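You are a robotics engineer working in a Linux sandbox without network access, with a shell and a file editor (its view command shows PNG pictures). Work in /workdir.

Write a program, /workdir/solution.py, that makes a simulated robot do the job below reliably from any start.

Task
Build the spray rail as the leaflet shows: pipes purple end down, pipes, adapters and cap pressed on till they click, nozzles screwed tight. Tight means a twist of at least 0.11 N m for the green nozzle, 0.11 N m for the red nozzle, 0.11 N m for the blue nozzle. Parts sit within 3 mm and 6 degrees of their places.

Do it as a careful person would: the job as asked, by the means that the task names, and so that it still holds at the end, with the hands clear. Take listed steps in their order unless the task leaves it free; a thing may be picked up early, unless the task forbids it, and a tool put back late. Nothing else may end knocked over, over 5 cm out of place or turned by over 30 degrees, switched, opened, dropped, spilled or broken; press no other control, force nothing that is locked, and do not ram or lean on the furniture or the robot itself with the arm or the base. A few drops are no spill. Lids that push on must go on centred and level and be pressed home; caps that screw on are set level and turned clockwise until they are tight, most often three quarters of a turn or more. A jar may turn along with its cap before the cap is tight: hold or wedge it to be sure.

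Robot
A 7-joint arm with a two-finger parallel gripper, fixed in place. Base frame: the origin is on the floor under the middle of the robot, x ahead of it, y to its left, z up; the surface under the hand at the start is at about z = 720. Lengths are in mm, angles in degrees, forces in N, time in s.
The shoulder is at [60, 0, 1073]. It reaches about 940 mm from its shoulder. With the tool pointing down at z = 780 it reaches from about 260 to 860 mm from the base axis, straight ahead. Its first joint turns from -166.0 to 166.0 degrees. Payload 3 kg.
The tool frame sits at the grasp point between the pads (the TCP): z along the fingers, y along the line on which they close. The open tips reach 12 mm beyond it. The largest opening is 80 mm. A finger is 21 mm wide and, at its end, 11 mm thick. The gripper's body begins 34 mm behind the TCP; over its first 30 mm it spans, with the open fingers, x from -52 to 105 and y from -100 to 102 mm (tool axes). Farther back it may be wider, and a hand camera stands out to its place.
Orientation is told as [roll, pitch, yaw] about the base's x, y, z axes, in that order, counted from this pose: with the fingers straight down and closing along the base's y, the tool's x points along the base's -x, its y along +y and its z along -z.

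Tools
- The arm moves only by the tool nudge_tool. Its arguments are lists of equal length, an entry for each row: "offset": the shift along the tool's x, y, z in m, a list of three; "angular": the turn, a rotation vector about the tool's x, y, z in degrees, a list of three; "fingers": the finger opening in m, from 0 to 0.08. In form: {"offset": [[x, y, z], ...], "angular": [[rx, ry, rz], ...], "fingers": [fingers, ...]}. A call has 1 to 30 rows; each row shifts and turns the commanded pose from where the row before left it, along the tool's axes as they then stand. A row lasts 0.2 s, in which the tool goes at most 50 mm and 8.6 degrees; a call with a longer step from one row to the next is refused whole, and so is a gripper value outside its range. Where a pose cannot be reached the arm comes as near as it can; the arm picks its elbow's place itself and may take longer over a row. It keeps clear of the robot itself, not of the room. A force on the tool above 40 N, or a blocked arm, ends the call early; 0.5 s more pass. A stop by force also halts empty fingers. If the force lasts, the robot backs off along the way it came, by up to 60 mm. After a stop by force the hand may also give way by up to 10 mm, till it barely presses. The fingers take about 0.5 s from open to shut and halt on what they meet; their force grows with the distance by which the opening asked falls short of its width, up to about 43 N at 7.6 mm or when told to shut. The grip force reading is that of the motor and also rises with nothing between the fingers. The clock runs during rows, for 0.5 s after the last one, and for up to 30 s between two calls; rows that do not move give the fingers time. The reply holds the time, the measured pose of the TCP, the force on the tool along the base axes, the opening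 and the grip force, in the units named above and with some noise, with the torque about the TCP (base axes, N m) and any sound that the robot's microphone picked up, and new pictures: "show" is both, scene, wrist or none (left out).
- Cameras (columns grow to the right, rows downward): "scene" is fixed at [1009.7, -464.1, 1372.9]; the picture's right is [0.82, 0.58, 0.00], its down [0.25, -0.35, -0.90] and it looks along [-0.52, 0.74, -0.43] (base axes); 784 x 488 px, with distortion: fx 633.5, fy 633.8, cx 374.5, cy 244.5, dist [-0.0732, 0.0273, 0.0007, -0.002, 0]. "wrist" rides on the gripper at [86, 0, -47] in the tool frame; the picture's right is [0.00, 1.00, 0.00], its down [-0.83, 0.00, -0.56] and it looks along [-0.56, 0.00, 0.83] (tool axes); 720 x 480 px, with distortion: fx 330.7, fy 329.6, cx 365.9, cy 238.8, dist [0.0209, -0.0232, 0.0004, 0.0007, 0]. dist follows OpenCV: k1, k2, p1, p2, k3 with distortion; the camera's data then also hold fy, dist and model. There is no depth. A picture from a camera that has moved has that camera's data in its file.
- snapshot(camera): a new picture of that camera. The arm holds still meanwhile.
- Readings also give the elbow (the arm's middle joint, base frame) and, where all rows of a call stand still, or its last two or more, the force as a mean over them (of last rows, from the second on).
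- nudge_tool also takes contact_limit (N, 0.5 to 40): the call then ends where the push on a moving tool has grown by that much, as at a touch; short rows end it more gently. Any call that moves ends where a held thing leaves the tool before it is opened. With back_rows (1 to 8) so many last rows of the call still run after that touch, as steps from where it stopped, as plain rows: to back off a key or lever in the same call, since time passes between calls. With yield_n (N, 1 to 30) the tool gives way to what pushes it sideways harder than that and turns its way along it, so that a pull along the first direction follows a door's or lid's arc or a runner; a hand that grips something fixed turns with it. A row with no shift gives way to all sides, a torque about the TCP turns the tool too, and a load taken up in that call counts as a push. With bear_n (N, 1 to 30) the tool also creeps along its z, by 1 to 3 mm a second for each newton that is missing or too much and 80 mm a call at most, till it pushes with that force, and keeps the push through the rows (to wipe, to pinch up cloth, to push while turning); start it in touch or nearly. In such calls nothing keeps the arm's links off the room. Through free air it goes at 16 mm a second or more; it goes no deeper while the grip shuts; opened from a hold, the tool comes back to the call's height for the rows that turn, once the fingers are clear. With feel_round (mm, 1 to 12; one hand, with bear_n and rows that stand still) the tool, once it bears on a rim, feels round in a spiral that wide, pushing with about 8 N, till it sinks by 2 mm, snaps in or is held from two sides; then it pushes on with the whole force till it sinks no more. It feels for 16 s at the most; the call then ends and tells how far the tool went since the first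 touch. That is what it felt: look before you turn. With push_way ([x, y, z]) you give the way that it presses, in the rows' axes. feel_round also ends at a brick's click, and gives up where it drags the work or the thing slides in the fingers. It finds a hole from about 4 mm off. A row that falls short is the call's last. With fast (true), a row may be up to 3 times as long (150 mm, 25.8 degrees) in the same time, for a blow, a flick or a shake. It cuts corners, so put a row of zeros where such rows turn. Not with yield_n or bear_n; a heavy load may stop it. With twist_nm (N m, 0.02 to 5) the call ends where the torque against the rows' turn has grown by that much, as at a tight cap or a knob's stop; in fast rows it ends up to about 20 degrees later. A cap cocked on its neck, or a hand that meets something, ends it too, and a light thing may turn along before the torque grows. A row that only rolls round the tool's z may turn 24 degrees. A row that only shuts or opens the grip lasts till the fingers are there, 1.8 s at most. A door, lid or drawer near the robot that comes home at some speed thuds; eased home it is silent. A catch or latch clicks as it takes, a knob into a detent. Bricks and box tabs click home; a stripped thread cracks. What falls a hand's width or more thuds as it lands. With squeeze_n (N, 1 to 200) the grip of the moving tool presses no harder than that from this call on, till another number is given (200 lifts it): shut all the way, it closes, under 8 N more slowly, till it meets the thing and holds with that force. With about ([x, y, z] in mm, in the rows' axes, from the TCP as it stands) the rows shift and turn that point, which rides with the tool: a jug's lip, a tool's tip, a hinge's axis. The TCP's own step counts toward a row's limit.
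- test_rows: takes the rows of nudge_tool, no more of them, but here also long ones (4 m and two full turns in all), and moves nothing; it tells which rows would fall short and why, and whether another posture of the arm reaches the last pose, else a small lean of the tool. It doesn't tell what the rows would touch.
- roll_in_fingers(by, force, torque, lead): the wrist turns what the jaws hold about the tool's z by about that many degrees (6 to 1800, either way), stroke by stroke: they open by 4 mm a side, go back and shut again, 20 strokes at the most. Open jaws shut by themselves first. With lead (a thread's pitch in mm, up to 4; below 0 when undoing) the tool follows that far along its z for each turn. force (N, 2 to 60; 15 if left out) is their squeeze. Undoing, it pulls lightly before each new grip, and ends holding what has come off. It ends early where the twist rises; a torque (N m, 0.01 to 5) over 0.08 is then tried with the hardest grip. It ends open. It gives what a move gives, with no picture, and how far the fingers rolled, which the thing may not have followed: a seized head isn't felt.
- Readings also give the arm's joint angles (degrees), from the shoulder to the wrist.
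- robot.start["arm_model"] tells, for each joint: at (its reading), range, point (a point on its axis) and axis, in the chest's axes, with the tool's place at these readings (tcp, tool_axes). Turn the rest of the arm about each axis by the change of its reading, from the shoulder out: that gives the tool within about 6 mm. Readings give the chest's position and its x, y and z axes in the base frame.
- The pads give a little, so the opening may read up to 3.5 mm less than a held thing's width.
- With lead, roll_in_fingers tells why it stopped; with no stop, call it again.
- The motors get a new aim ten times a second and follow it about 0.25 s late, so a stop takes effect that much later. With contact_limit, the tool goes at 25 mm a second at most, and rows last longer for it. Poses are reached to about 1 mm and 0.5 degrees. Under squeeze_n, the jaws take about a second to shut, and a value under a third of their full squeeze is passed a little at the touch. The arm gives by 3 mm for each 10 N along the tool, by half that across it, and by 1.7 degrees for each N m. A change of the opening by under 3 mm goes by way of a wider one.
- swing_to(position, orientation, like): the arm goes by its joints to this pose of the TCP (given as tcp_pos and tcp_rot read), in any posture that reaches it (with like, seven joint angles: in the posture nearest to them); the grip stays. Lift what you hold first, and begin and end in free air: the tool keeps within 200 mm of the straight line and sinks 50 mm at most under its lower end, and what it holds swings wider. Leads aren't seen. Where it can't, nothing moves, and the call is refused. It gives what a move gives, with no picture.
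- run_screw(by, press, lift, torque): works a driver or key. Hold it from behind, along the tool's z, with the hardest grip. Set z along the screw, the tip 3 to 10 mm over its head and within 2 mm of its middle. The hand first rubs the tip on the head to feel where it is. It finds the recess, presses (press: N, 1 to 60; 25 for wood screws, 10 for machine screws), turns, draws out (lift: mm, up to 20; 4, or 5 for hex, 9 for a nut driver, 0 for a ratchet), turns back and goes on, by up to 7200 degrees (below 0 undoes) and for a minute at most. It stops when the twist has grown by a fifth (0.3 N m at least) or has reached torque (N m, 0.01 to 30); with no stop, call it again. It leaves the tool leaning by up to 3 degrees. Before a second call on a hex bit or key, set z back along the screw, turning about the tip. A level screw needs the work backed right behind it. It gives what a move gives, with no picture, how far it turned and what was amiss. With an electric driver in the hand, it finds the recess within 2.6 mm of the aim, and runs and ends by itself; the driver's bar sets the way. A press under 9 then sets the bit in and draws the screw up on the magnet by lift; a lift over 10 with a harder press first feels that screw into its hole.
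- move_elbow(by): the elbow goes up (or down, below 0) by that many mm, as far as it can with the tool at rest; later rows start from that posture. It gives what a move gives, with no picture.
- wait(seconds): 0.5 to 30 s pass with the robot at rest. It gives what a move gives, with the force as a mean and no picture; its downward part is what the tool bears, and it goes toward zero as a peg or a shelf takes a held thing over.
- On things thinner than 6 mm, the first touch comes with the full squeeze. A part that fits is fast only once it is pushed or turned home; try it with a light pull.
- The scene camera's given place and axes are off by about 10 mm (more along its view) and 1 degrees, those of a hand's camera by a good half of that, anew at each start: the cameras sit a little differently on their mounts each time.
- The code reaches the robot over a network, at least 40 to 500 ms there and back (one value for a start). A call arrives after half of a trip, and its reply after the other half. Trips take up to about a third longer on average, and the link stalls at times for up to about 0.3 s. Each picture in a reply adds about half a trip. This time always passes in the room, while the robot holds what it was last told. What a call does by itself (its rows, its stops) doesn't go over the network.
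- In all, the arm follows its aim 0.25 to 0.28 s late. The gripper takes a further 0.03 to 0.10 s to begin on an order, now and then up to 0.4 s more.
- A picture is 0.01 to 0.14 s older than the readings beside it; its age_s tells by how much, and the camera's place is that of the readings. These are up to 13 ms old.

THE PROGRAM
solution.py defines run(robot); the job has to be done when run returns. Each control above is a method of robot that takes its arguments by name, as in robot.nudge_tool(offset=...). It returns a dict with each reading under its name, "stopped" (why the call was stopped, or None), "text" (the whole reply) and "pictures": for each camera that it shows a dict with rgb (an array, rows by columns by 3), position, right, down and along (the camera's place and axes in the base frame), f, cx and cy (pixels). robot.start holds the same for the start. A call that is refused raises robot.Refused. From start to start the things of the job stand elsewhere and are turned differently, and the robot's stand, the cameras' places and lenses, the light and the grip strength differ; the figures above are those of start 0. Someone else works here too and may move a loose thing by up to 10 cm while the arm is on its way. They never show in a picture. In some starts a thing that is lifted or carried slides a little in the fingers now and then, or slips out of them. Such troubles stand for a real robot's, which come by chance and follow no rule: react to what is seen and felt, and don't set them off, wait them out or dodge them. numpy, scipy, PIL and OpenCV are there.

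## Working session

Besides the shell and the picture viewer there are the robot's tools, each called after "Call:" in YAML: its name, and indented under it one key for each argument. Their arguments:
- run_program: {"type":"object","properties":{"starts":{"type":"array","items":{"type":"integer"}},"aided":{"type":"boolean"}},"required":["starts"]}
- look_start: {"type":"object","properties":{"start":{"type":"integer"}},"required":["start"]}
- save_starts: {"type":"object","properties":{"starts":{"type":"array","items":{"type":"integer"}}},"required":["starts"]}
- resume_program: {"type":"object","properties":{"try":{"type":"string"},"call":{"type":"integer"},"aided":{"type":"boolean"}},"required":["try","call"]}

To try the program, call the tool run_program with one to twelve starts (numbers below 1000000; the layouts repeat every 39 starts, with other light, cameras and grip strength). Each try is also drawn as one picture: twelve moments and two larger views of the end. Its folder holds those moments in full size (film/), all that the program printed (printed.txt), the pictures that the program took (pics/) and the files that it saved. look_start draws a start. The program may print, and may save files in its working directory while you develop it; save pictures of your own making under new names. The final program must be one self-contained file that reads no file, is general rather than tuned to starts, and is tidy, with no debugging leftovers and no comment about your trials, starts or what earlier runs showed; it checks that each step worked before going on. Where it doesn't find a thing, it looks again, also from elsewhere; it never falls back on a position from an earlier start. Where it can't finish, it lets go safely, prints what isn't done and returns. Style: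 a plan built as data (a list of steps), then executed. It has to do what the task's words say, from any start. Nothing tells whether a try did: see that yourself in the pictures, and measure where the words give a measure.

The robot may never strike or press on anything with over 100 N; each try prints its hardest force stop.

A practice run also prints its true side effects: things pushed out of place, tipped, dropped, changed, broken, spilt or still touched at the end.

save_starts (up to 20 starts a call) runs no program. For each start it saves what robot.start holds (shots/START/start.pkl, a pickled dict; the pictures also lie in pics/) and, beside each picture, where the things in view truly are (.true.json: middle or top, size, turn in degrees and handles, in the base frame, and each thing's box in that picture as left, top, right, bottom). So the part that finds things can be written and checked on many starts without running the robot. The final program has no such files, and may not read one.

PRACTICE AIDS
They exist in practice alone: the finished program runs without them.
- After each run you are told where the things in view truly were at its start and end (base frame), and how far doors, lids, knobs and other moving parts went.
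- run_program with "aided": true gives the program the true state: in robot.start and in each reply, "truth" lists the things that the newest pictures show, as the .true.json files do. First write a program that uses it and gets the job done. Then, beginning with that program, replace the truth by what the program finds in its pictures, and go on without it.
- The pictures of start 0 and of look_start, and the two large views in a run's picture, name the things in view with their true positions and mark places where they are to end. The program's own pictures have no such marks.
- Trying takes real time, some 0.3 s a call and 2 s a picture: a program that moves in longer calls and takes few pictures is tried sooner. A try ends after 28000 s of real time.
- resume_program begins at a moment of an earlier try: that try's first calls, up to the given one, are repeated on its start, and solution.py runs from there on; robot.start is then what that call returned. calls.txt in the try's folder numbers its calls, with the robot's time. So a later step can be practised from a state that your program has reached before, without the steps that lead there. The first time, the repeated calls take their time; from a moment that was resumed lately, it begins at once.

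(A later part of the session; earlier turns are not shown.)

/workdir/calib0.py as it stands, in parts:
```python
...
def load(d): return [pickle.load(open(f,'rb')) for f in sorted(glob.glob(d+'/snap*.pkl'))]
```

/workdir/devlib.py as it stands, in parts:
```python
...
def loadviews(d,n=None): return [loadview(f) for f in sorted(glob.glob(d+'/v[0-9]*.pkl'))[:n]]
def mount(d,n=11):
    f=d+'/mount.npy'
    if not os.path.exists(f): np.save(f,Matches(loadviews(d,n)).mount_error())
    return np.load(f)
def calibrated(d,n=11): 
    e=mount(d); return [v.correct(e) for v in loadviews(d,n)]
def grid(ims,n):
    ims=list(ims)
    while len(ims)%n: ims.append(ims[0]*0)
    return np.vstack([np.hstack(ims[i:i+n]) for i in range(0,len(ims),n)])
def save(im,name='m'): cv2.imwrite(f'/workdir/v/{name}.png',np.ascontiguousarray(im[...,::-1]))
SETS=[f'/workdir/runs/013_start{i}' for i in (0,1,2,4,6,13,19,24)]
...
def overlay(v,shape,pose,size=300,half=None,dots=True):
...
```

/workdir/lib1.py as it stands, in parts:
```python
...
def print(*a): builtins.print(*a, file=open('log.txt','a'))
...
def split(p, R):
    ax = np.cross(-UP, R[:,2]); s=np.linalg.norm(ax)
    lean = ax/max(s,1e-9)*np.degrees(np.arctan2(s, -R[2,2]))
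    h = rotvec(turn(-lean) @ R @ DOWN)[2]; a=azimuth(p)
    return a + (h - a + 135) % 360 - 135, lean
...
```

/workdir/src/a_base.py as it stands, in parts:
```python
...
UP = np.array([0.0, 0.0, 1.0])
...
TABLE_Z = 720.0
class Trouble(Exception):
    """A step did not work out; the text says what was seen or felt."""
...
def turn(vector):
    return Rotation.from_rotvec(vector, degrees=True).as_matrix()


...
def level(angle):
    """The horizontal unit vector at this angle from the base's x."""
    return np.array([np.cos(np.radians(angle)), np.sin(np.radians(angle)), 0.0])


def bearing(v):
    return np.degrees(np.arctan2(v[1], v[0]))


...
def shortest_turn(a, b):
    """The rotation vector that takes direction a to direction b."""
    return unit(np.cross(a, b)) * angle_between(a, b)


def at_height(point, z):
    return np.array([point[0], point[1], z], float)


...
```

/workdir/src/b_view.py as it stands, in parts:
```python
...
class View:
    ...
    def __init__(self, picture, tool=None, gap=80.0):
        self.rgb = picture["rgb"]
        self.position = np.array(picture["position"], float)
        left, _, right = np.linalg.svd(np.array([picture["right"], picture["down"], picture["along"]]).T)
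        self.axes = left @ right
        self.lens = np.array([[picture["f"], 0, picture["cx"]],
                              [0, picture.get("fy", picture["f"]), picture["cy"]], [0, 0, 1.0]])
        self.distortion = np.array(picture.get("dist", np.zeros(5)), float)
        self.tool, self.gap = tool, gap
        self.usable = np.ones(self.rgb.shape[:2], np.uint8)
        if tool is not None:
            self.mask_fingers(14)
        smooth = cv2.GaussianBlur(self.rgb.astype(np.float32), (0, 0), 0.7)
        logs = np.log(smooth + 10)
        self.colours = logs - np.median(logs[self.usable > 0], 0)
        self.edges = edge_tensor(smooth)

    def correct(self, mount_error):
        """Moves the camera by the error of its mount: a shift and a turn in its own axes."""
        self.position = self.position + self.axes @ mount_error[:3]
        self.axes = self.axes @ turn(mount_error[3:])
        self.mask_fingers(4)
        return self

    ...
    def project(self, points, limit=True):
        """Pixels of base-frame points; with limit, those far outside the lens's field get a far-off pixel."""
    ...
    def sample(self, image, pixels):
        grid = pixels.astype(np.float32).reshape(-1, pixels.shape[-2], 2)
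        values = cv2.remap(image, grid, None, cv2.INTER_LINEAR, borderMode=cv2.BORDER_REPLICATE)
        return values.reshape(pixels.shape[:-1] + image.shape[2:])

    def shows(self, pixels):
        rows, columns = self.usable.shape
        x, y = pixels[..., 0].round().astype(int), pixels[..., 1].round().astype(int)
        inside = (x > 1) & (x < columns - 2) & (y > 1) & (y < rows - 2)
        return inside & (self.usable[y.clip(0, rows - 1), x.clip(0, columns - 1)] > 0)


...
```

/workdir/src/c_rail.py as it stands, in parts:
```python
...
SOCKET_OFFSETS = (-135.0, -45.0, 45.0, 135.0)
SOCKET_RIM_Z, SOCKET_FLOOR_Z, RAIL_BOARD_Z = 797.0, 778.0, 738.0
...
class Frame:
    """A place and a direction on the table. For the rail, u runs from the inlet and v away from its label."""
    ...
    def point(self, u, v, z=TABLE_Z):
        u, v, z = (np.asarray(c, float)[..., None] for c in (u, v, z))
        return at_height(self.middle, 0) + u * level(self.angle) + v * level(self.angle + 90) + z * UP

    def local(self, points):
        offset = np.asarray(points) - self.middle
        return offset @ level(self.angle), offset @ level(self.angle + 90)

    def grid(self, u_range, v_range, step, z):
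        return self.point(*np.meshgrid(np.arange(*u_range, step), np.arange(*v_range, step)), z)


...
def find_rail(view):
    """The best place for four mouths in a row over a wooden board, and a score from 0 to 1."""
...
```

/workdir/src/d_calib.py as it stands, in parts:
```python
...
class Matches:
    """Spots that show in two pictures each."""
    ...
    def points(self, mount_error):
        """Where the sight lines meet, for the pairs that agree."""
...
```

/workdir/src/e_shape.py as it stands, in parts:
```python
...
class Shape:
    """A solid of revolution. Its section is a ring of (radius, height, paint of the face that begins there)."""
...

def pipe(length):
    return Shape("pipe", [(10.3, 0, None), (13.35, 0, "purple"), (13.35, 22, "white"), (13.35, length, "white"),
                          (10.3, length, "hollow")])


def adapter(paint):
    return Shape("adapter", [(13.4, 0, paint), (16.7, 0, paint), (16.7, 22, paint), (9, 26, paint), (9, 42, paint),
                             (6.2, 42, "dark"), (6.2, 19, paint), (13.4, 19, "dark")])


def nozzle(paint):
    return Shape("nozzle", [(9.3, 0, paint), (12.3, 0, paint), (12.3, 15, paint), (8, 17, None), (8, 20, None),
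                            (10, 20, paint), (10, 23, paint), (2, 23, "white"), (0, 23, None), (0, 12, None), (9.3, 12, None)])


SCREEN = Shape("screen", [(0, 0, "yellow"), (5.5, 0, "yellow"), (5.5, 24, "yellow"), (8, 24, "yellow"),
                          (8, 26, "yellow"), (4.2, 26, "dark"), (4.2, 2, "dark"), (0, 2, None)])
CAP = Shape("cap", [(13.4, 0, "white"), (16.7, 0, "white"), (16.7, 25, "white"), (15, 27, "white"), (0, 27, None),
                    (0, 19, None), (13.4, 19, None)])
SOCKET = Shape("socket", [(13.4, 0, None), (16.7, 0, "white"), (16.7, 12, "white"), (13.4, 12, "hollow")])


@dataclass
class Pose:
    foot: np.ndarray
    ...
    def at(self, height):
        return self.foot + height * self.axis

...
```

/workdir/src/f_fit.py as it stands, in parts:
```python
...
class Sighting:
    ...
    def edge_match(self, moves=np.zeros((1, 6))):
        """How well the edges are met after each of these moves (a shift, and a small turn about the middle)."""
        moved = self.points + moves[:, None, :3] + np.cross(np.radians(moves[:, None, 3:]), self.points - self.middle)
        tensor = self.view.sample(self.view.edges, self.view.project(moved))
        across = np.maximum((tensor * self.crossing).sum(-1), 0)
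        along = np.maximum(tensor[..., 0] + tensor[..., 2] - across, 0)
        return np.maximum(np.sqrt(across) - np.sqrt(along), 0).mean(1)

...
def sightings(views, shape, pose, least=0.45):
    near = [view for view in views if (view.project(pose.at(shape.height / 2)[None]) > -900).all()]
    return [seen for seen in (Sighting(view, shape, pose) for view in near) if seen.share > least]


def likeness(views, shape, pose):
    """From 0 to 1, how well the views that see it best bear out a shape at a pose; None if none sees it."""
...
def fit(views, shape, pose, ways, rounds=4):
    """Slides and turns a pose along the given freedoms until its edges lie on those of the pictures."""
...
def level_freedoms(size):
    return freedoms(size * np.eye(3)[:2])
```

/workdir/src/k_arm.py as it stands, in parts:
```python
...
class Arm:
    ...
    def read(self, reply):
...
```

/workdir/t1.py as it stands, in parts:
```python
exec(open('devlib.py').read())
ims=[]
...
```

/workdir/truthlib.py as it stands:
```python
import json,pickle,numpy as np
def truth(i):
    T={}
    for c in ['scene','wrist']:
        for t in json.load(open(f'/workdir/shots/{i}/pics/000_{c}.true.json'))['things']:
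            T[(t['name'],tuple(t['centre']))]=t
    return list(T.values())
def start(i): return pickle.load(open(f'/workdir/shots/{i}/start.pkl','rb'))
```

View /workdir/v/m.png

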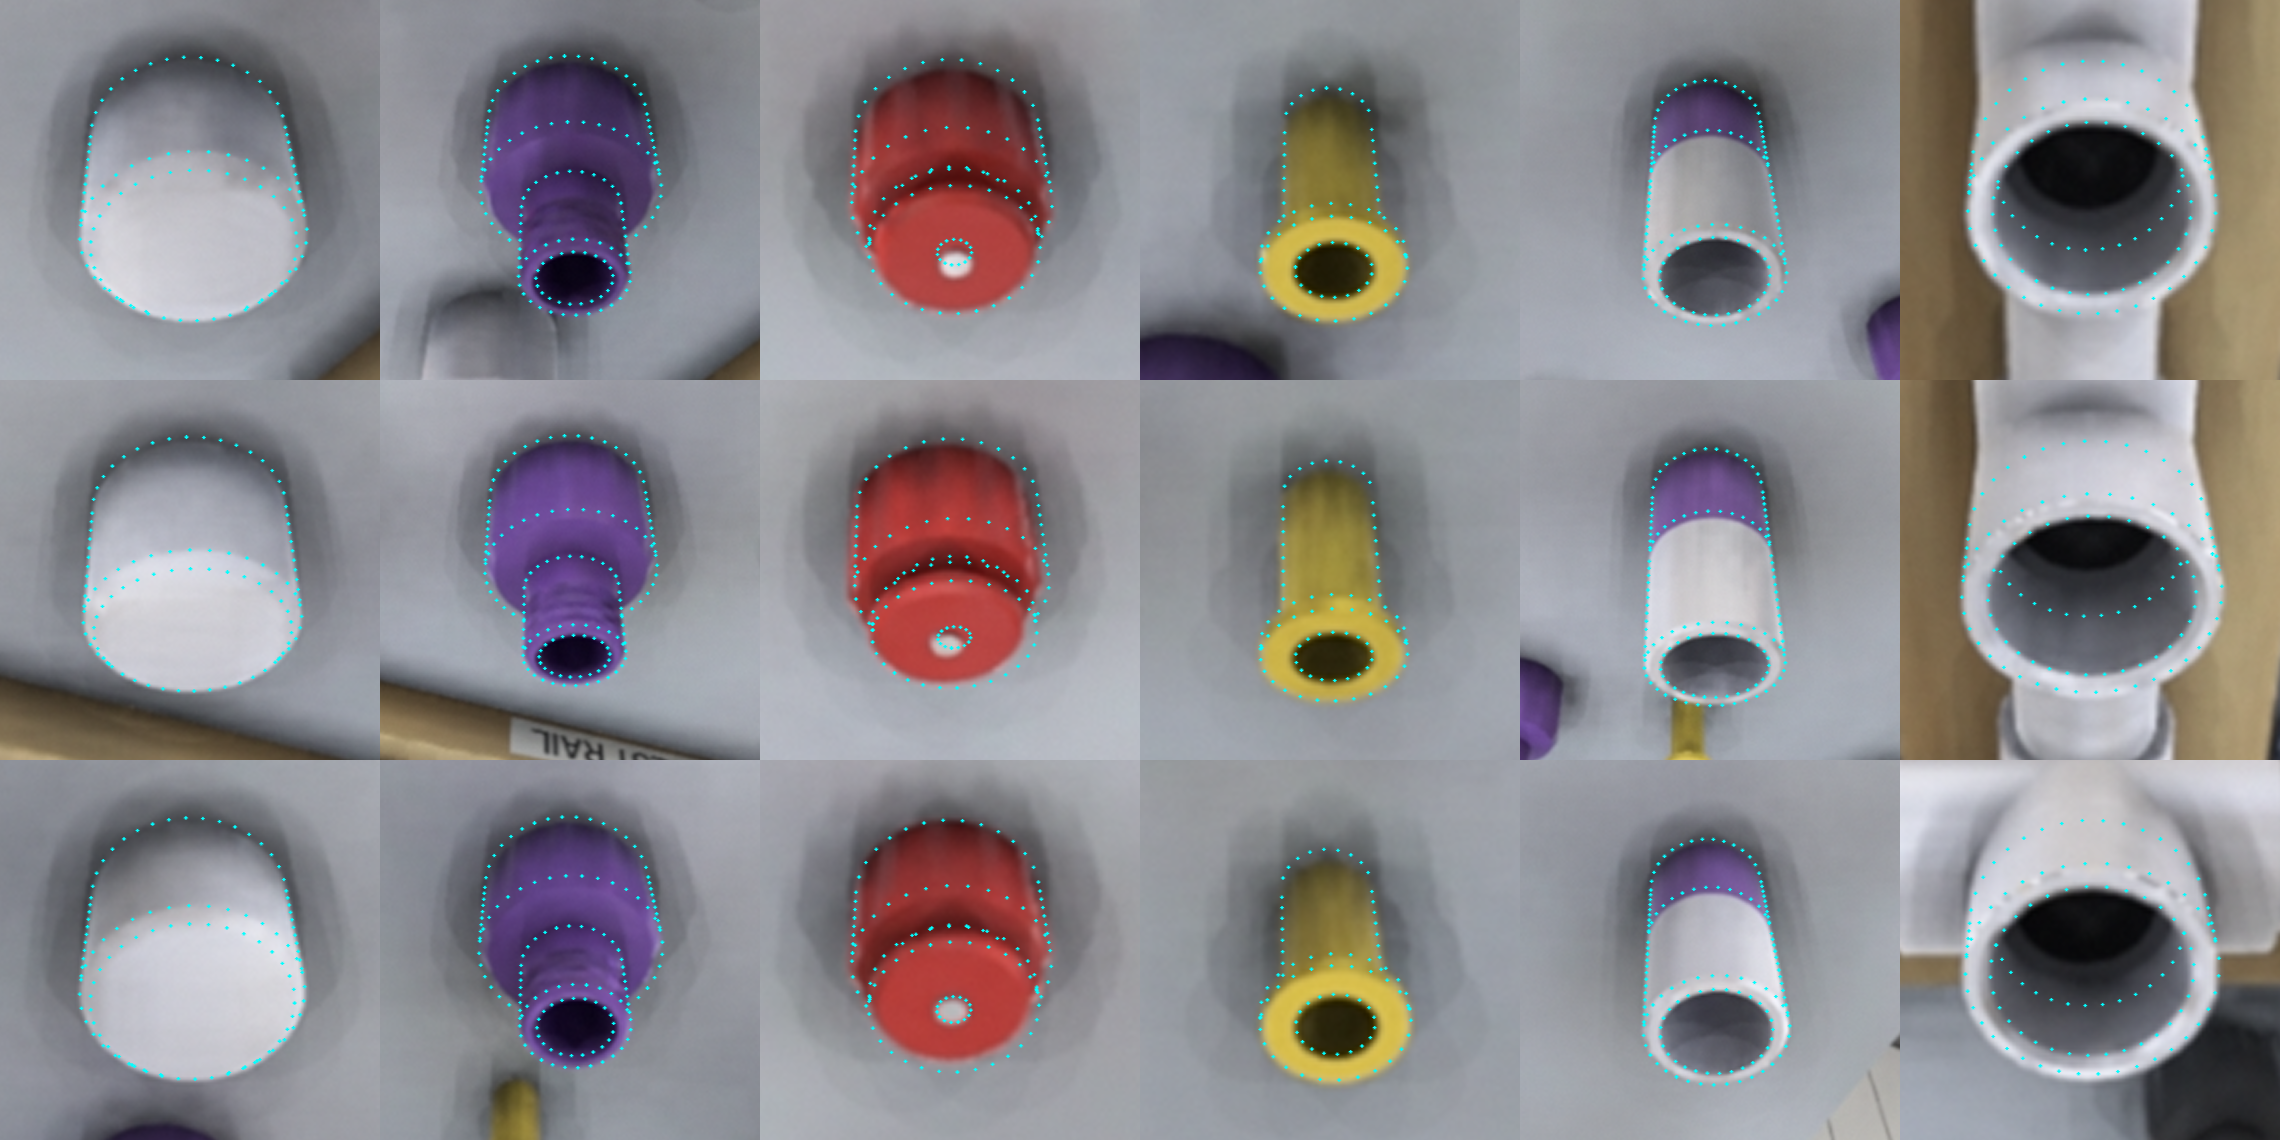

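```bash
cd /workdir; rm -f v/m.png; cat > t.py <<'E'
from devlib import *
e=mount(SETS[0]); vs=[v.correct(e) for v in loadviews('runs/014_start0')]
def A(p): return Shape('adapter',[(13.4,0,'purple'),(p[0],0,'purple'),(p[0],p[1],'purple'),(p[2],p[3],'purple'),(p[4],p[5],'purple'),(p[6],p[5],'dark'),(p[6],19,None),(13.4,19,None)])
def N(p): return Shape('nozzle',[(9.3,0,'red'),(p[0],0,'red'),(p[0],p[1],'red'),(p[2],p[1]+.01,None),(p[2],p[3],None),(p[4],p[3],'red'),(p[4],p[5],'red'),(p[6],p[5],None),(0,p[5],None),(0,12,None),(9.3,12,None)])
def S(p): return Shape("screen", [(0, 0, "yellow"), (p[0], 0, "yellow"), (p[0], p[1], "yellow"), (p[2], p[1], "yellow"),(p[2], p[3], "yellow"), (p[4], p[3], "dark"), (p[4], 2, "dark"), (0, 2, None)])
def C(p): return Shape("cap", [(13.4, 0, "white"), (p[0], 0, "white"), (p[0], p[1], "white"), (p[2], p[3], "white"), (0, p[3], None),(0, 19, None), (13.4, 19, None)])
def P(p): return Shape("pipe", [(p[0], 0, None), (p[1], 0, "purple"), (p[1], p[2], "white"), (p[1], p[3], "white"),(p[0], p[3], "hollow")])
ims=[]
for k,(F,p,xy) in enumerate([(C,[16.7,25,15,27],(479,389)),(A,[16.5,22,8.3,27,8.7,42,6.2],(415,420)),(N,[11.8,17,7,20,9.2,23,2],(444,292)),(S,[5.5,24,8,26,4.2],(364,451)),(P,[10.3,13.35,22,52],(328,366))]):
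    V=vs[3*k:3*k+3]; p=np.array(p,float); pose=Pose(np.array([*xy,720.]),UP)
    def sc(p): 
        sh=F(p); ss=sightings(V,sh,pose); return np.mean([s.edge_match()[0] for s in ss])
    for it in range(3):
        pose=fit(V,F(p),pose,level_freedoms(1))
        for j in range(len(p)):
            ds=np.linspace(-1.2,1.2,13)/(1+it); p[j]+=ds[np.argmax([sc(p+d*np.eye(len(p))[j]) for d in ds])]
    sh=F(p); print(sh.kind,p,pose.foot,sc(p),[fit([v],sh,pose,level_freedoms(2)).foot[:2]-pose.foot[:2] for v in V])
    if k in(1,2,3): ims+=[overlay(v,sh,pose,400) for v in V]
save(grid(ims,3))
E
python t.py
```

```text
cap [16.77 25.4  15.3  27.07] [478.53 389.5  720.  ] 0.5195437771876681 [array([-0.1 ,  0.06]), array([ 0.  , -0.06]), array([ 0.02, -0.04])]
adapter [15.17 22.47  8.9  27.47  8.77 41.37  5.63] [414.47 419.57 720.  ] 0.4248365407448336 [array([0.02, 0.08]), array([-0.11, -0.39]), array([0.11, 0.06])]
nozzle [11.5  17.27  6.1  20.7   8.7  24.    1.9 ] [443.23 292.24 720.  ] 0.46893676612545493 [array([-0.08,  0.02]), array([ 0.  , -0.09]), array([0.04, 0.06])]
screen [ 5.5  24.5   7.73 26.23  4.3 ] [363.99 450.62 720.  ] 0.5812372857655399 [array([-0.08,  0.06]), array([ 0.24, -0.11]), array([-0.21,  0.04])]
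pipe [10.13 13.35 24.2  52.  ] [327.45 366.19 720.  ] 0.5450782167506185 [array([ 0.13, -0.13]), array([-0.06,  0.  ]), array([-0.07,  0.11])]
```

View /workdir/v/m.png

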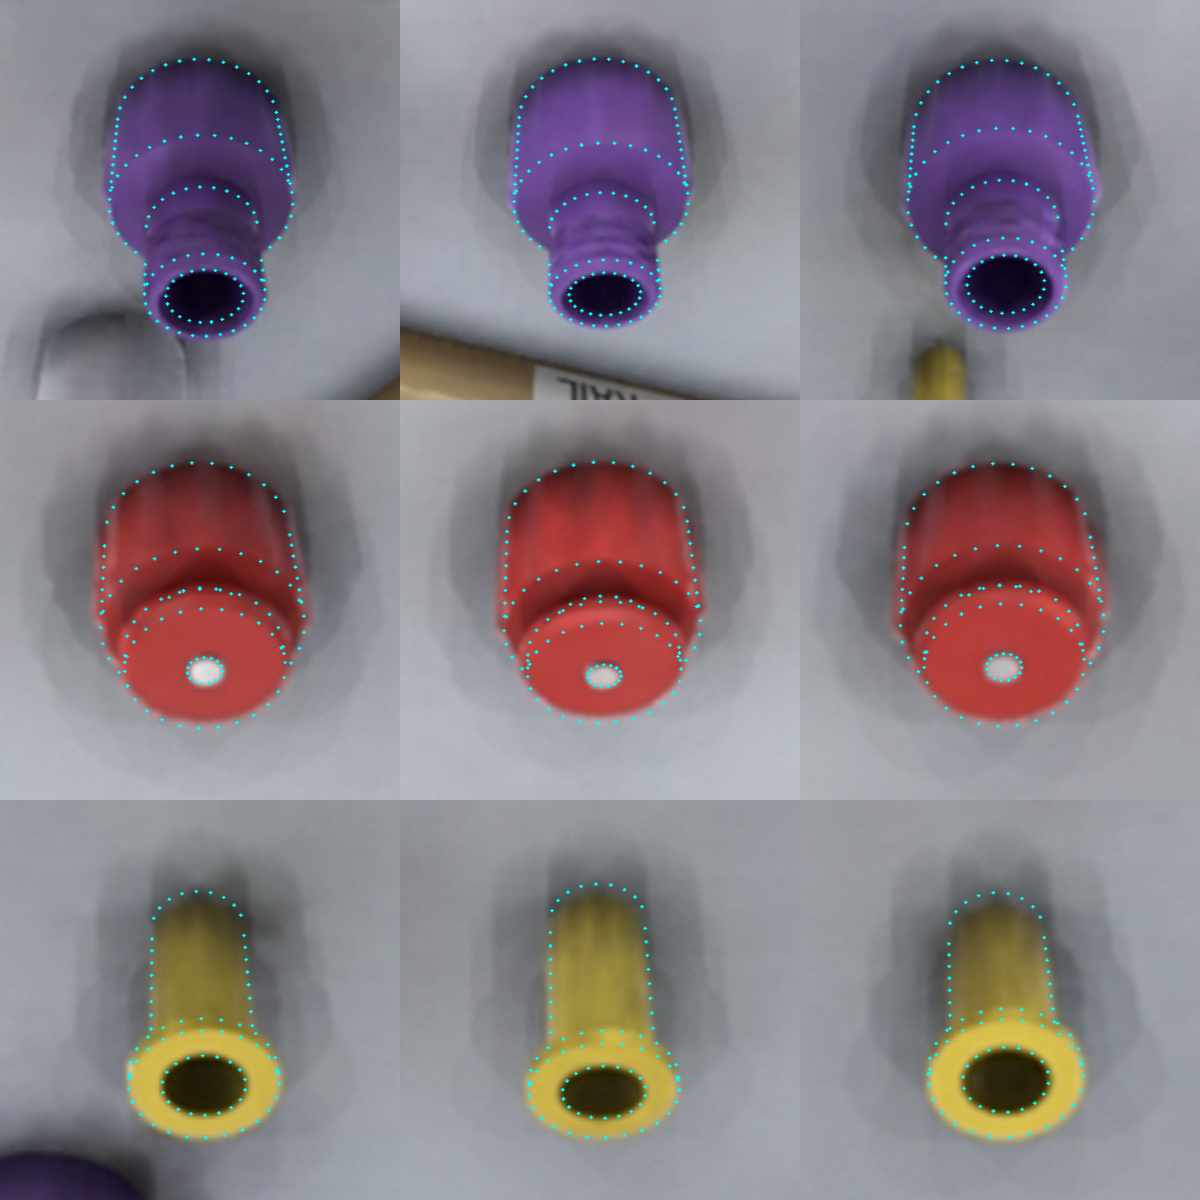

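```bash
cd /workdir; python - <<'E'
s=open('src/e_shape.py').read()
a=s.index('def pipe('); b=s.index('@dataclass\nclass Pose')
s=s[:a]+'''def pipe(length):
    return Shape("pipe", [(10.2, 0, None), (13.35, 0, "purple"), (13.35, 24, "white"), (13.35, length, "white"),
                          (10.2, length, "hollow")])


def adapter(paint):
    return Shape("adapter", [(13.4, 0, paint), (15.7, 0, paint), (15.7, 22.5, paint), (8.4, 27.5, paint),
                             (8.9, 41.7, None), (5.8, 41.7, "dark"), (5.8, 19, None), (13.4, 19, None)])


def nozzle(paint):
    return Shape("nozzle", [(9.3, 0, paint), (11.7, 0, paint), (11.7, 17.2, paint), (6.1, 17.2, None),
                            (6.1, 20.7, None), (8.9, 20.7, paint), (8.9, 23.6, paint), (1.9, 23.6, None),
                            (0, 23.6, None), (0, 12, None), (9.3, 12, None)])


SCREEN = Shape("screen", [(0, 0, "yellow"), (5.5, 0, "yellow"), (5.5, 24.4, "yellow"), (7.8, 24.4, "yellow"),
                          (7.8, 26, "yellow"), (4.3, 26, "dark"), (4.3, 2, "dark"), (0, 2, None)])
CAP = Shape("cap", [(13.4, 0, "white"), (16.7, 0, "white"), (16.7, 25.4, "white"), (15.3, 27, "white"),
                    (0, 27, None), (0, 19, None), (13.4, 19, None)])
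SOCKET = Shape("socket", [(13.4, 0, None), (16.7, 0, None), (16.7, 4, "white"), (13.4, 4, "hollow")])


'''+s[b:]
open('src/e_shape.py','w').write(s)
E
cat > src/g_bench.py <<'E'
# ---------------------------------------------------------------- what stands fixed on the bench

def measure_rail(views, rough):
    """The rail's frame from its four sockets, which may lie one place to either side of the rough frame's."""
    rims, scores = [], []
    for u in np.arange(-225, 226, 90):
        pose = Pose(rough.point(u, 0, SOCKET_RIM_Z - SOCKET.height), UP)
        starts = [Pose(pose.foot + rough.point(du, dv) - rough.point(0, 0), UP) for du in (-6, 6) for dv in (-6, 6)]
        poses = [fit(views, SOCKET, start, level_freedoms(6)) for start in starts]
        matches = [likeness(views, SOCKET, pose) or 0 for pose in poses]
        rims.append(poses[np.argmax(matches)].foot)
        scores.append(max(matches))
    first = np.argmax([min(scores[i:i + 4]) for i in range(3)])
    rims = np.array(rims[first:first + 4])
    rail = Frame(rims.mean(0), bearing(np.array(SOCKET_OFFSETS) @ rims))
    if min(scores[first:first + 4]) < 0.15 or np.abs(rail.point(SOCKET_OFFSETS, 0) - rims)[:, :2].max() > 2.5:
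        raise Trouble("the rail's four sockets are not in view")
    return rail


def seen_as(views, points, measure):
    """The mean of a measure of colour at some points, over the views that show them."""
    total, count = 0, 1e-3
    for view in views:
        pixels = view.project(points)
        shown = view.shows(pixels)
        total, count = total + measure(view.sample(view.colours, pixels)) * shown, count + shown
    return total / count


def socket_places(views, rail):
    """The middles of the sockets' floors, counted from the brass inlet."""
    brass = [seen_as(views, rail.point(side * np.arange(178, 200, 3), 0, 765), woodiness).mean() for side in (-1, 1)]
    return rail.point(SOCKET_OFFSETS if brass[0] > brass[1] else SOCKET_OFFSETS[::-1], 0, SOCKET_FLOOR_Z)
E
cat > t.py <<'E'
from devlib import *
for d in SETS:
    i=int(d.split('start')[-1]); vs=calibrated(d); t0=time.time()
    s,rough=find_rail(vs[0]); rail=measure_rail(vs,rough)
    print(i,round(s,2),rough.middle[:2],rough.angle,rail,[round(likeness(vs,SOCKET,Pose(rail.point(u,0,793),UP)) or 0,2) for u in range(-225,226,90)],[seen_as(vs, rail.point(side * np.arange(178, 200, 3), 0, 765), woodiness).mean().round(2) for side in (-1, 1)],round(time.time()-t0,1))
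    pickle.dump((rail.middle,rail.angle),open(d+'/rail.pk','wb'))
    P=Matches(loadviews(d,11)).points(mount(d)); np.save(d+'/pts.npy',P)
E
python t.py; grep -l leaflet shots/*/pics/*.true.json | head; python - <<'E'
from truthlib import *
for i in range(29):
    for t in truth(i):
        if 'leaf' in t['name']: print(i,t)
E
```

```text
0 0.99 [448.91 565.31] -43.0 Frame(middle=array([448.87, 562.11, 793.  ]), angle=np.float64(-44.97363411273773)) [np.float64(0.03), np.float64(0.48), np.float64(0.47), np.float64(0.44), np.float64(0.44), np.float64(0.04)] [np.float64(0.96), np.float64(0.01)] 3.4
1 1.0 [409.91 532.31] -43.0 Frame(middle=array([414.16, 527.16, 793.  ]), angle=np.float64(-45.04923900110257)) [np.float64(0.02), np.float64(0.47), np.float64(0.47), np.float64(0.44), np.float64(0.44), np.float64(0.03)] [np.float64(0.85), np.float64(0.01)] 3.2
2 1.0 [713.64 -21.94] -93.0 Frame(middle=array([715.7, -20.4, 793. ]), angle=np.float64(-90.01497512522458)) [np.float64(0.02), np.float64(0.45), np.float64(0.44), np.float64(0.41), np.float64(0.45), np.float64(0.03)] [np.float64(0.94), np.float64(0.02)] 3.2
4 1.0 [376.91 493.31] -43.0 Frame(middle=array([378.61, 491.21, 793.  ]), angle=np.float64(-44.962966862523594)) [np.float64(0.02), np.float64(0.44), np.float64(0.45), np.float64(0.44), np.float64(0.43), np.float64(0.02)] [np.float64(0.95), np.float64(0.02)] 3.9
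6 1.0 [304.91 565.31] -43.0 Frame(middle=array([307.19, 562.13, 793.  ]), angle=np.float64(-44.9857692961805)) [np.float64(0.04), np.float64(0.47), np.float64(0.47), np.float64(0.46), np.float64(0.46), np.float64(0.03)] [np.float64(0.96), np.float64(0.01)] 3.1
13 0.77 [439.37 432.74] -44.0 Frame(middle=array([378.76, 491.48, 793.  ]), angle=np.float64(-44.984940365746816)) [np.float64(0.02), np.float64(0.47), np.float64(0.45), np.float64(0.43), np.float64(0.47), np.float64(0.04)] [np.float64(0.94), np.float64(0.01)] 2.9
19 0.99 [ 531.74 -408.37] -134.0 Frame(middle=array([ 526.45, -413.32,  793.  ]), angle=np.float64(-135.03493473247286)) [np.float64(0.02), np.float64(0.47), np.float64(0.47), np.float64(0.44), np.float64(0.44), np.float64(0.02)] [np.float64(0.95), np.float64(0.01)] 3.1
24 0.99 [451.91 421.31] -43.0 Frame(middle=array([449.47, 420.75, 793.  ]), angle=np.float64(-44.980621476862844)) [np.float64(0.02), np.float64(0.49), np.float64(0.44), np.float64(0.46), np.float64(0.44), np.float64(0.02)] [np.float64(0.94), np.float64(0.01)] 3.0
shots/21/pics/000_scene.true.json
shots/21/pics/000_wrist.true.json
shots/6/pics/000_scene.true.json
shots/6/pics/000_wrist.true.json
6 {'name': 'spray rail leaflet', 'centre': [477.0, 726.0, 853.0], 'size': [420.0, 193.0, 265.0], 'yaw': -43.0, 'tilt': 0, 'foot_top_z': [720.0, 985.0], 'box': [400, 170, 747, 498]}
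21 {'name': 'spray rail leaflet', 'centre': [638.0, 606.0, 853.0], 'size': [420.0, 193.0, 265.0], 'yaw': -50.0, 'tilt': 0, 'foot_top_z': [720.0, 985.0], 'box': [364, 146, 746, 498]}
```

```bash
cd /workdir; rm -f v/m.png; cat > t.py <<'E'
from devlib import *
import matplotlib; matplotlib.use('Agg'); import matplotlib.pyplot as plt
f,ax=plt.subplots(4,4,figsize=(18,13))
for k,d in enumerate(SETS):
    rail=Frame(*pickle.load(open(d+'/rail.pk','rb'))); P=np.load(d+'/pts.npy'); u,v=rail.local(P); z=P[:,2]
    m=(z>735)&(v>60)&(abs(u)<700)&(v<500)
    a=ax.flat[2*k]; a.scatter(u[m],v[m],c=z[m],s=4,vmin=720,vmax=1000); a.set_xlim(-600,600); a.set_ylim(0,500); a.set_title(d[-7:]); a.grid()
    a=ax.flat[2*k+1]; a.scatter(v[m],z[m],s=4,c=u[m]); a.set_xlim(50,500); a.set_ylim(700,1100); a.grid()
plt.tight_layout(); plt.savefig('v/m.png',dpi=90)
E
python t.py
```

```text
Traceback (most recent call last):
  File "/workdir/t.py", line 2, in <module>
    import matplotlib; matplotlib.use('Agg'); import matplotlib.pyplot as plt
    ^^^^^^^^^^^^^^^^^
ModuleNotFoundError: No module named 'matplotlib'
```

View /workdir/v/m.png

```text
The path /workdir/v/m.png does not exist. Please provide a valid path.
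```

```bash
cd /workdir; rm -f v/m.png; cat > t.py <<'E'
from devlib import *
ims=[]
for k,d in enumerate(SETS):
    rail=Frame(*pickle.load(open(d+'/rail.pk','rb'))); P=np.load(d+'/pts.npy'); u,v=rail.local(P); z=P[:,2]
    m=(z>735)&(v>60)&(abs(u)<700)&(v<500)
    im=np.full((250,800,3),255,np.uint8)
    for x in range(-500,501,100): cv2.line(im,(300+x//2,0),(300+x//2,250),(220,220,220) if x else (150,150,150))
    for y in range(0,501,100): cv2.line(im,(0,250-y//2),(600,250-y//2),(220,220,220))
    for a,b,c in zip(u[m],v[m],z[m]):
        col=tuple(int(q) for q in cv2.applyColorMap(np.uint8([[np.clip((c-720)/280*255,0,255)]]),cv2.COLORMAP_JET)[0,0][::-1])
        cv2.circle(im,(int(300+a/2),int(250-b/2)),1,col,-1); cv2.circle(im,(int(570+b/2),int(250-(c-720)/2)),1,col,-1)
    cv2.putText(im,d[-7:],(5,15),0,.5,(0,0,0)); ims.append(im)
save(grid(ims,2))
E
python t.py
```

```text
(no output)
```

View /workdir/v/m.png

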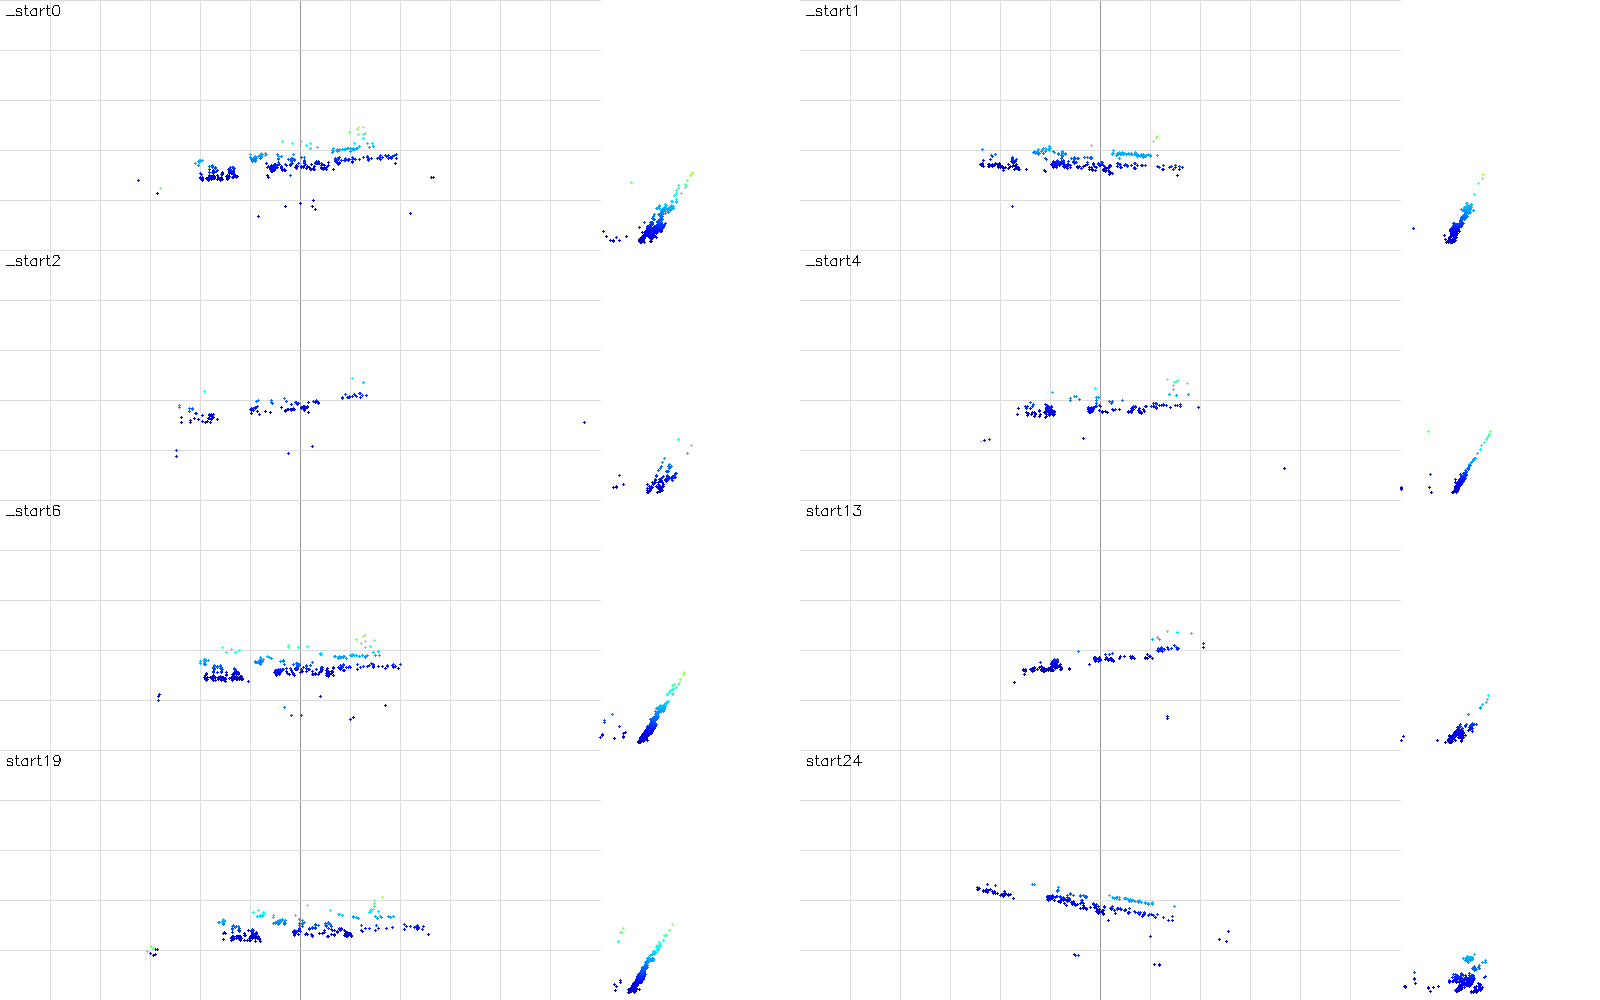

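```bash
cd /workdir; rm -f v/m.png; cat > t.py <<'E'
from devlib import *
ims=[]
def tableness(c):
    r,g,b=np.moveaxis(c,-1,0); return 1.0*(np.hypot(r-g,b-g)<0.055)*(g>-0.5)
for k,d in enumerate(SETS):
    rail=Frame(*pickle.load(open(d+'/rail.pk','rb'))); vs=calibrated(d)
    G=rail.grid((-750,750),(-400,550),4,720.)
    t=seen_as(vs,G,tableness); w=seen_as(vs,rail.grid((-750,750),(-400,550),4,729.),woodiness); n=seen_as(vs,G,lambda c:1.0)
    ims.append(np.hstack([(np.dstack([t,t,np.maximum(t,1-n)])*255).astype(np.uint8)[::-1],(np.dstack([w,w,w])*255).astype(np.uint8)[::-1]]))
save(grid(ims,2))
E
python t.py
```

```text
(no output)
```

View /workdir/v/m.png

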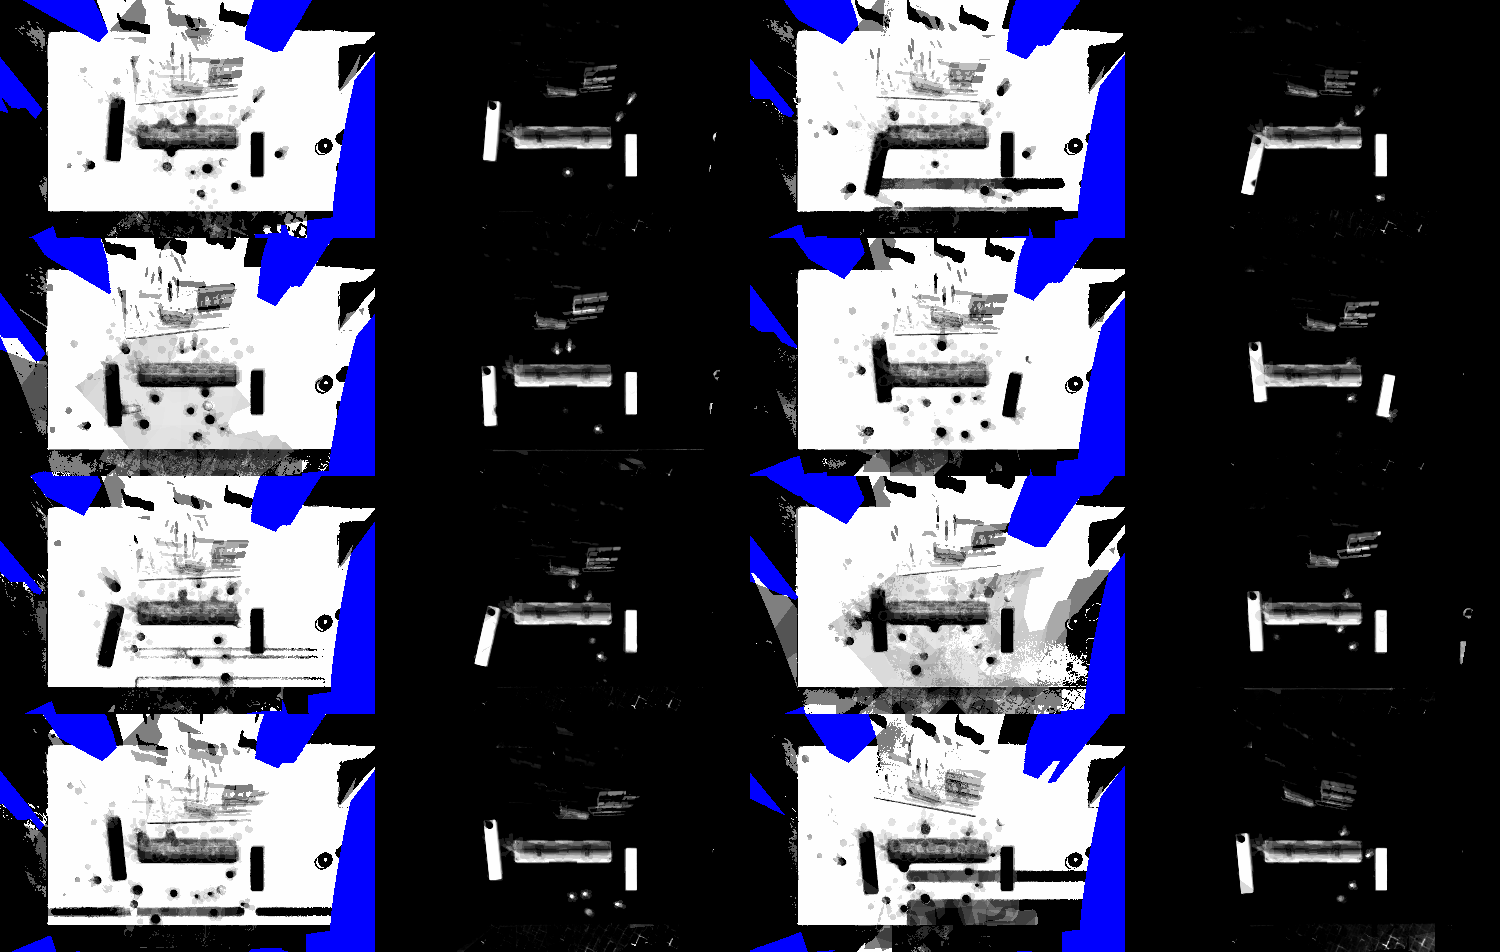

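```bash
cd /workdir; python - <<'E'
s=open('src/b_view.py').read()
s=s.replace('''        self.colours = logs - np.median(logs[self.usable > 0], 0)
''','''        typical = np.median(logs[self.usable > 0], 0)
        self.colours, self.cast = logs - typical, typical - typical.mean()
''')
s=s.replace('''    def correct(self, mount_error):
        """Moves the camera by the error of its mount: a shift and a turn in its own axes."""
''','''    def correct(self, mount_error, cast):
        """Allows for the camera's colour cast and the error of its mount (a shift and a turn in its own axes)."""
        self.colours, self.cast = self.colours + (self.cast - cast), cast
''')
open('src/b_view.py','w').write(s)
s=open('devlib.py').read()
s=s.replace("e=mount(d); return [v.correct(e) for v in loadviews(d,n)]","e=mount(d); vs=loadviews(d,n); cast=np.median([v.cast for v in vs[:11]],0); return [v.correct(e,cast) for v in vs]")
open('devlib.py','w').write(s)
s=open('src/c_rail.py').read()
s=s.replace('''    def grid(self''','''    @property
    def axes(self):
        return turn(self.angle * UP)

    def grid(self''')
open('src/c_rail.py','w').write(s)
E
cat >> src/g_bench.py <<'E'
@dataclass
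class Obstacle:
    """A box of these half sizes whose x-y section is grown by a radius; so also a cylinder along its z."""
    middle: np.ndarray
    axes: np.ndarray
    half: tuple
    radius: float = 0.0

    def distance(self, points):
        beyond = np.abs((points - self.middle) @ self.axes) - self.half
        x, y, z = beyond[..., 0], beyond[..., 1], beyond[..., 2]
        side = np.hypot(np.maximum(x, 0), np.maximum(y, 0)) + np.minimum(np.maximum(x, y), 0) - self.radius
        return np.hypot(np.maximum(side, 0), np.maximum(z, 0)) + np.minimum(np.maximum(side, z), 0)


def slab(frame, half_u, half_v, top, u=0.0, v=0.0):
    return Obstacle(frame.point(u, v), frame.axes, (half_u, half_v, top - TABLE_Z))


def cylinder(pose, radius, height):
    return Obstacle(pose.at(height / 2), turn(shortest_turn(UP, pose.axis + 1e-6)), (0, 0, height / 2), radius)


def best_run(values):
    """The first and last index of the stretch with the greatest sum."""
    sums = np.r_[0, np.cumsum(values)]
    last = np.argmax(sums - np.minimum.accumulate(sums))
    return np.array([np.argmin(sums[:last + 1]), last])


def find_leaflet(points, rail):
    """The slanted sheet behind the rail, from the points that were seen above the table."""
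    u, v = rail.local(points)
    points = points[(points[:, 2] > TABLE_Z + 15) & (v > 70) & (v < 400) & (np.abs(u) < 400)]
    best = []
    for yaw in np.arange(-25, 25.1, 0.5):
        axes = turn((rail.angle + yaw) * UP) @ turn([-LEAFLET_SLANT, 0, 0])
        depth = points @ axes[:, 1]
        close = np.abs(depth - depth[:, None]) < 3
        if len(points) and close.sum(1).max() > len(best):
            best, best_axes = points[close[close.sum(1).argmax()]], axes
    if len(best) < 15:
        raise Trouble("the leaflet is not in view")
    across = np.sort(best @ best_axes[:, 0])[[1, -2]]
    middle = best_axes @ [across.mean(), np.median(best @ best_axes[:, 1]) + 60, best.mean(0) @ best_axes[:, 2]]
    middle = middle + best_axes[:, 2] * (LEAFLET_TOP_Z - 60 * np.sin(np.radians(LEAFLET_SLANT)) - middle[2]) / best_axes[2, 2]
    half_width = max(LEAFLET_WIDTH - np.ptp(across) / 2, np.ptp(across) / 2)
    return Obstacle(middle - 200 * best_axes[:, 2], best_axes, (half_width, 60, 200))


def find_boards(views, rail, limits):
    """The loose wooden boards: their flat tops, and the rows of pegs or cups on them."""
    step = 2.0
    grid = rail.grid(*limits, step, TABLE_Z + 9)
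    u, v = rail.local(grid)
    wood = (seen_as(views, grid, woodiness) > 0.6) & ((np.abs(u) > 198) | (np.abs(v) > 60))
    wood = cv2.morphologyEx(wood.astype(np.uint8), cv2.MORPH_CLOSE, np.ones((3, 3)))
    count, labels = cv2.connectedComponents(cv2.morphologyEx(wood, cv2.MORPH_OPEN, np.ones((9, 9))))
    flats, rows = [], []
    for label in range(1, count):
        middle, sides, angle = cv2.minAreaRect(grid[labels == label][:, :2].astype(np.float32))
        if max(sides) > 110 and min(sides) < 80:
            frame = Frame(at_height(middle, 0), angle + 90 * (sides[1] > sides[0]))
            half, top, peg_top = (max(sides) / 2 + 2, 730, 747) if max(sides) > 185 else (max(sides) / 2 + 2, 728, 738)
            flats.append(slab(frame, half, min(sides) / 2 + 1, top))
            rows.append(slab(frame, half - 16, 11, peg_top))
    return flats, rows


class Bench:
    """The rail, the table's extent and everything on it that is no part of the job."""

    def __init__(self, views, rough_rail, points):
        self.rail = rail = measure_rail(views, rough_rail)
        self.sockets = socket_places(views, rail)
        table = seen_as(views, rail.grid((-800, 800), (-480, 600), 4, TABLE_Z), tableness) - 0.5
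        first, last = best_run(table[50:140].mean(0))
        self.limits = (4.0 * np.array([first, last]) - 800, 4.0 * best_run(table[:, first:last].mean(1)) - 480)
        (left, right), (_, back) = self.limits
        flats, pegs = find_boards(views, rail, self.limits)
        self.flats = flats + [slab(rail, 190, 42, RAIL_BOARD_Z)]
        self.walls = [slab(rail, 200, 900, 1500, u=left - 200), slab(rail, 200, 900, 1500, u=right + 300),
                      slab(rail, 900, 200, 1500, v=back + 200), find_leaflet(points, rail)]
        self.manifold = [cylinder(Pose(rail.point(-207, 0, 761), level(rail.angle)), 19, 414)]
        self.manifold += [cylinder(Pose(floor, UP), 17, SOCKET_RIM_Z - SOCKET_FLOOR_Z) for floor in self.sockets]
        clamps = [slab(rail, 10, 34, 744, u=u) for u in (-90, 90)]
        self.obstacles = self.flats + pegs + self.walls + self.manifold + clamps + [slab(rail, 2000, 2000, TABLE_Z + 0.1)]

    def floor_under(self, point):
        tops = [TABLE_Z + flat.half[2] for flat in self.flats if flat.distance(at_height(point, TABLE_Z)) < 0]
        return max(tops, default=TABLE_Z)


E
python - <<'E'
s=open('/workdir/src/g_bench.py').read()
s=s.replace('''def measure_rail(''','''LEAFLET_WIDTH, LEAFLET_TOP_Z, LEAFLET_SLANT = 420.0, 985.0, 27.0


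def measure_rail(''')
s=s.replace('''def socket_places(''','''def tableness(colours):
    red, green, blue = np.moveaxis(colours, -1, 0)
    return (np.hypot(red - green, blue - green) < 0.055) & (green > -0.5) | (green > 0.4)


def socket_places(''').replace("SOCKET_FLOOR_Z)\n@data","SOCKET_FLOOR_Z)\n\n\n@data")
s=s.replace("self.obstacles = self.flats + pegs + self.walls + self.manifold + clamps + [slab(rail, 2000, 2000, TABLE_Z + 0.1)]","table_top = Obstacle(rail.point(0, 0, TABLE_Z - 100), rail.axes, (2000, 2000, 100))\n        self.obstacles = self.flats + pegs + self.walls + self.manifold + clamps + [table_top]")
open('/workdir/src/g_bench.py','w').write(s)
E
cat >> devlib.py <<'E'
def bench_of(d,vs): return Bench(vs,Frame(*pickle.load(open(d+'/rail.pk','rb'))),np.load(d+'/pts.npy'))
def draw_obs(v,obs,im=None):
    im=v.rgb.copy() if im is None else im
    for o in obs:
        h=np.array(o.half)+[o.radius,o.radius,0]
        if h.max()>1000: continue
        for a in range(3):
            b,c=[i for i in range(3) if i!=a]
            for sb in(-1,1):
                for sc in(-1,1):
                    P=np.zeros((150,3)); P[:,a]=np.linspace(-h[a],h[a],150); P[:,b]=sb*h[b]; P[:,c]=sc*h[c]
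                    P=o.middle+P@o.axes.T; P=P[P[:,2]>=719.9]
                    for q in v.project(P) if len(P) else []: 
                        if abs(q).max()<2000: cv2.circle(im,tuple(q.round().astype(int)),0,(255,0,0))
    return im
E
rm -f v/m.png; cat > t.py <<'E'
from devlib import *
ims=[]
for k,d in enumerate(SETS):
    vs=calibrated(d); t0=time.time(); b=bench_of(d,vs); print(d,b.limits,[np.round(f.half) for f in b.flats],np.round(b.walls[-1].half),time.time()-t0)
    if k in(0,1,3,7): ims+=[draw_obs(vs[4],b.obstacles),draw_obs(vs[2],b.obstacles)]
save(grid(ims,2))
E
python t.py
```

```text
/workdir/runs/013_start0 (array([-556.,  596.]), array([-292.,  428.])) [array([85., 22.,  8.]), array([105.,  27.,  10.]), array([190.,  42.,  18.])] [222.  60. 200.] 2.8077619075775146
/workdir/runs/013_start1 (array([-560.,  588.]), array([-292.,  432.])) [array([106.,  27.,  10.]), array([85., 22.,  8.]), array([190.,  42.,  18.])] [221.  60. 200.] 3.043778896331787
/workdir/runs/013_start2 (array([-556.,  596.]), array([-292.,  440.])) [array([106.,  27.,  10.]), array([85., 22.,  8.]), array([190.,  42.,  18.])] [233.  60. 200.] 2.699833631515503
/workdir/runs/013_start4 (array([-560.,  592.]), array([-292.,  428.])) [array([86., 24.,  8.]), array([105.,  26.,  10.]), array([190.,  42.,  18.])] [258.  60. 200.] 3.0479652881622314
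/workdir/runs/013_start6 (array([-560.,  592.]), array([-292.,  428.])) [array([106.,  27.,  10.]), array([84., 22.,  8.]), array([190.,  42.,  18.])] [222.  60. 200.] 2.953810691833496
/workdir/runs/013_start13 (array([-560.,  604.]), array([-292.,  432.])) [array([85., 22.,  8.]), array([104.,  27.,  10.]), array([190.,  42.,  18.])] [238.  60. 200.] 2.722395420074463
/workdir/runs/013_start19 (array([-560.,  592.]), array([-292.,  420.])) [array([85., 22.,  8.]), array([106.,  27.,  10.]), array([190.,  42.,  18.])] [224.  60. 200.] 2.8850789070129395
/workdir/runs/013_start24 (array([-556.,  592.]), array([-292.,  424.])) [array([106.,  27.,  10.]), array([85., 23.,  8.]), array([190.,  42.,  18.])] [223.  60. 200.] 2.853611946105957
```

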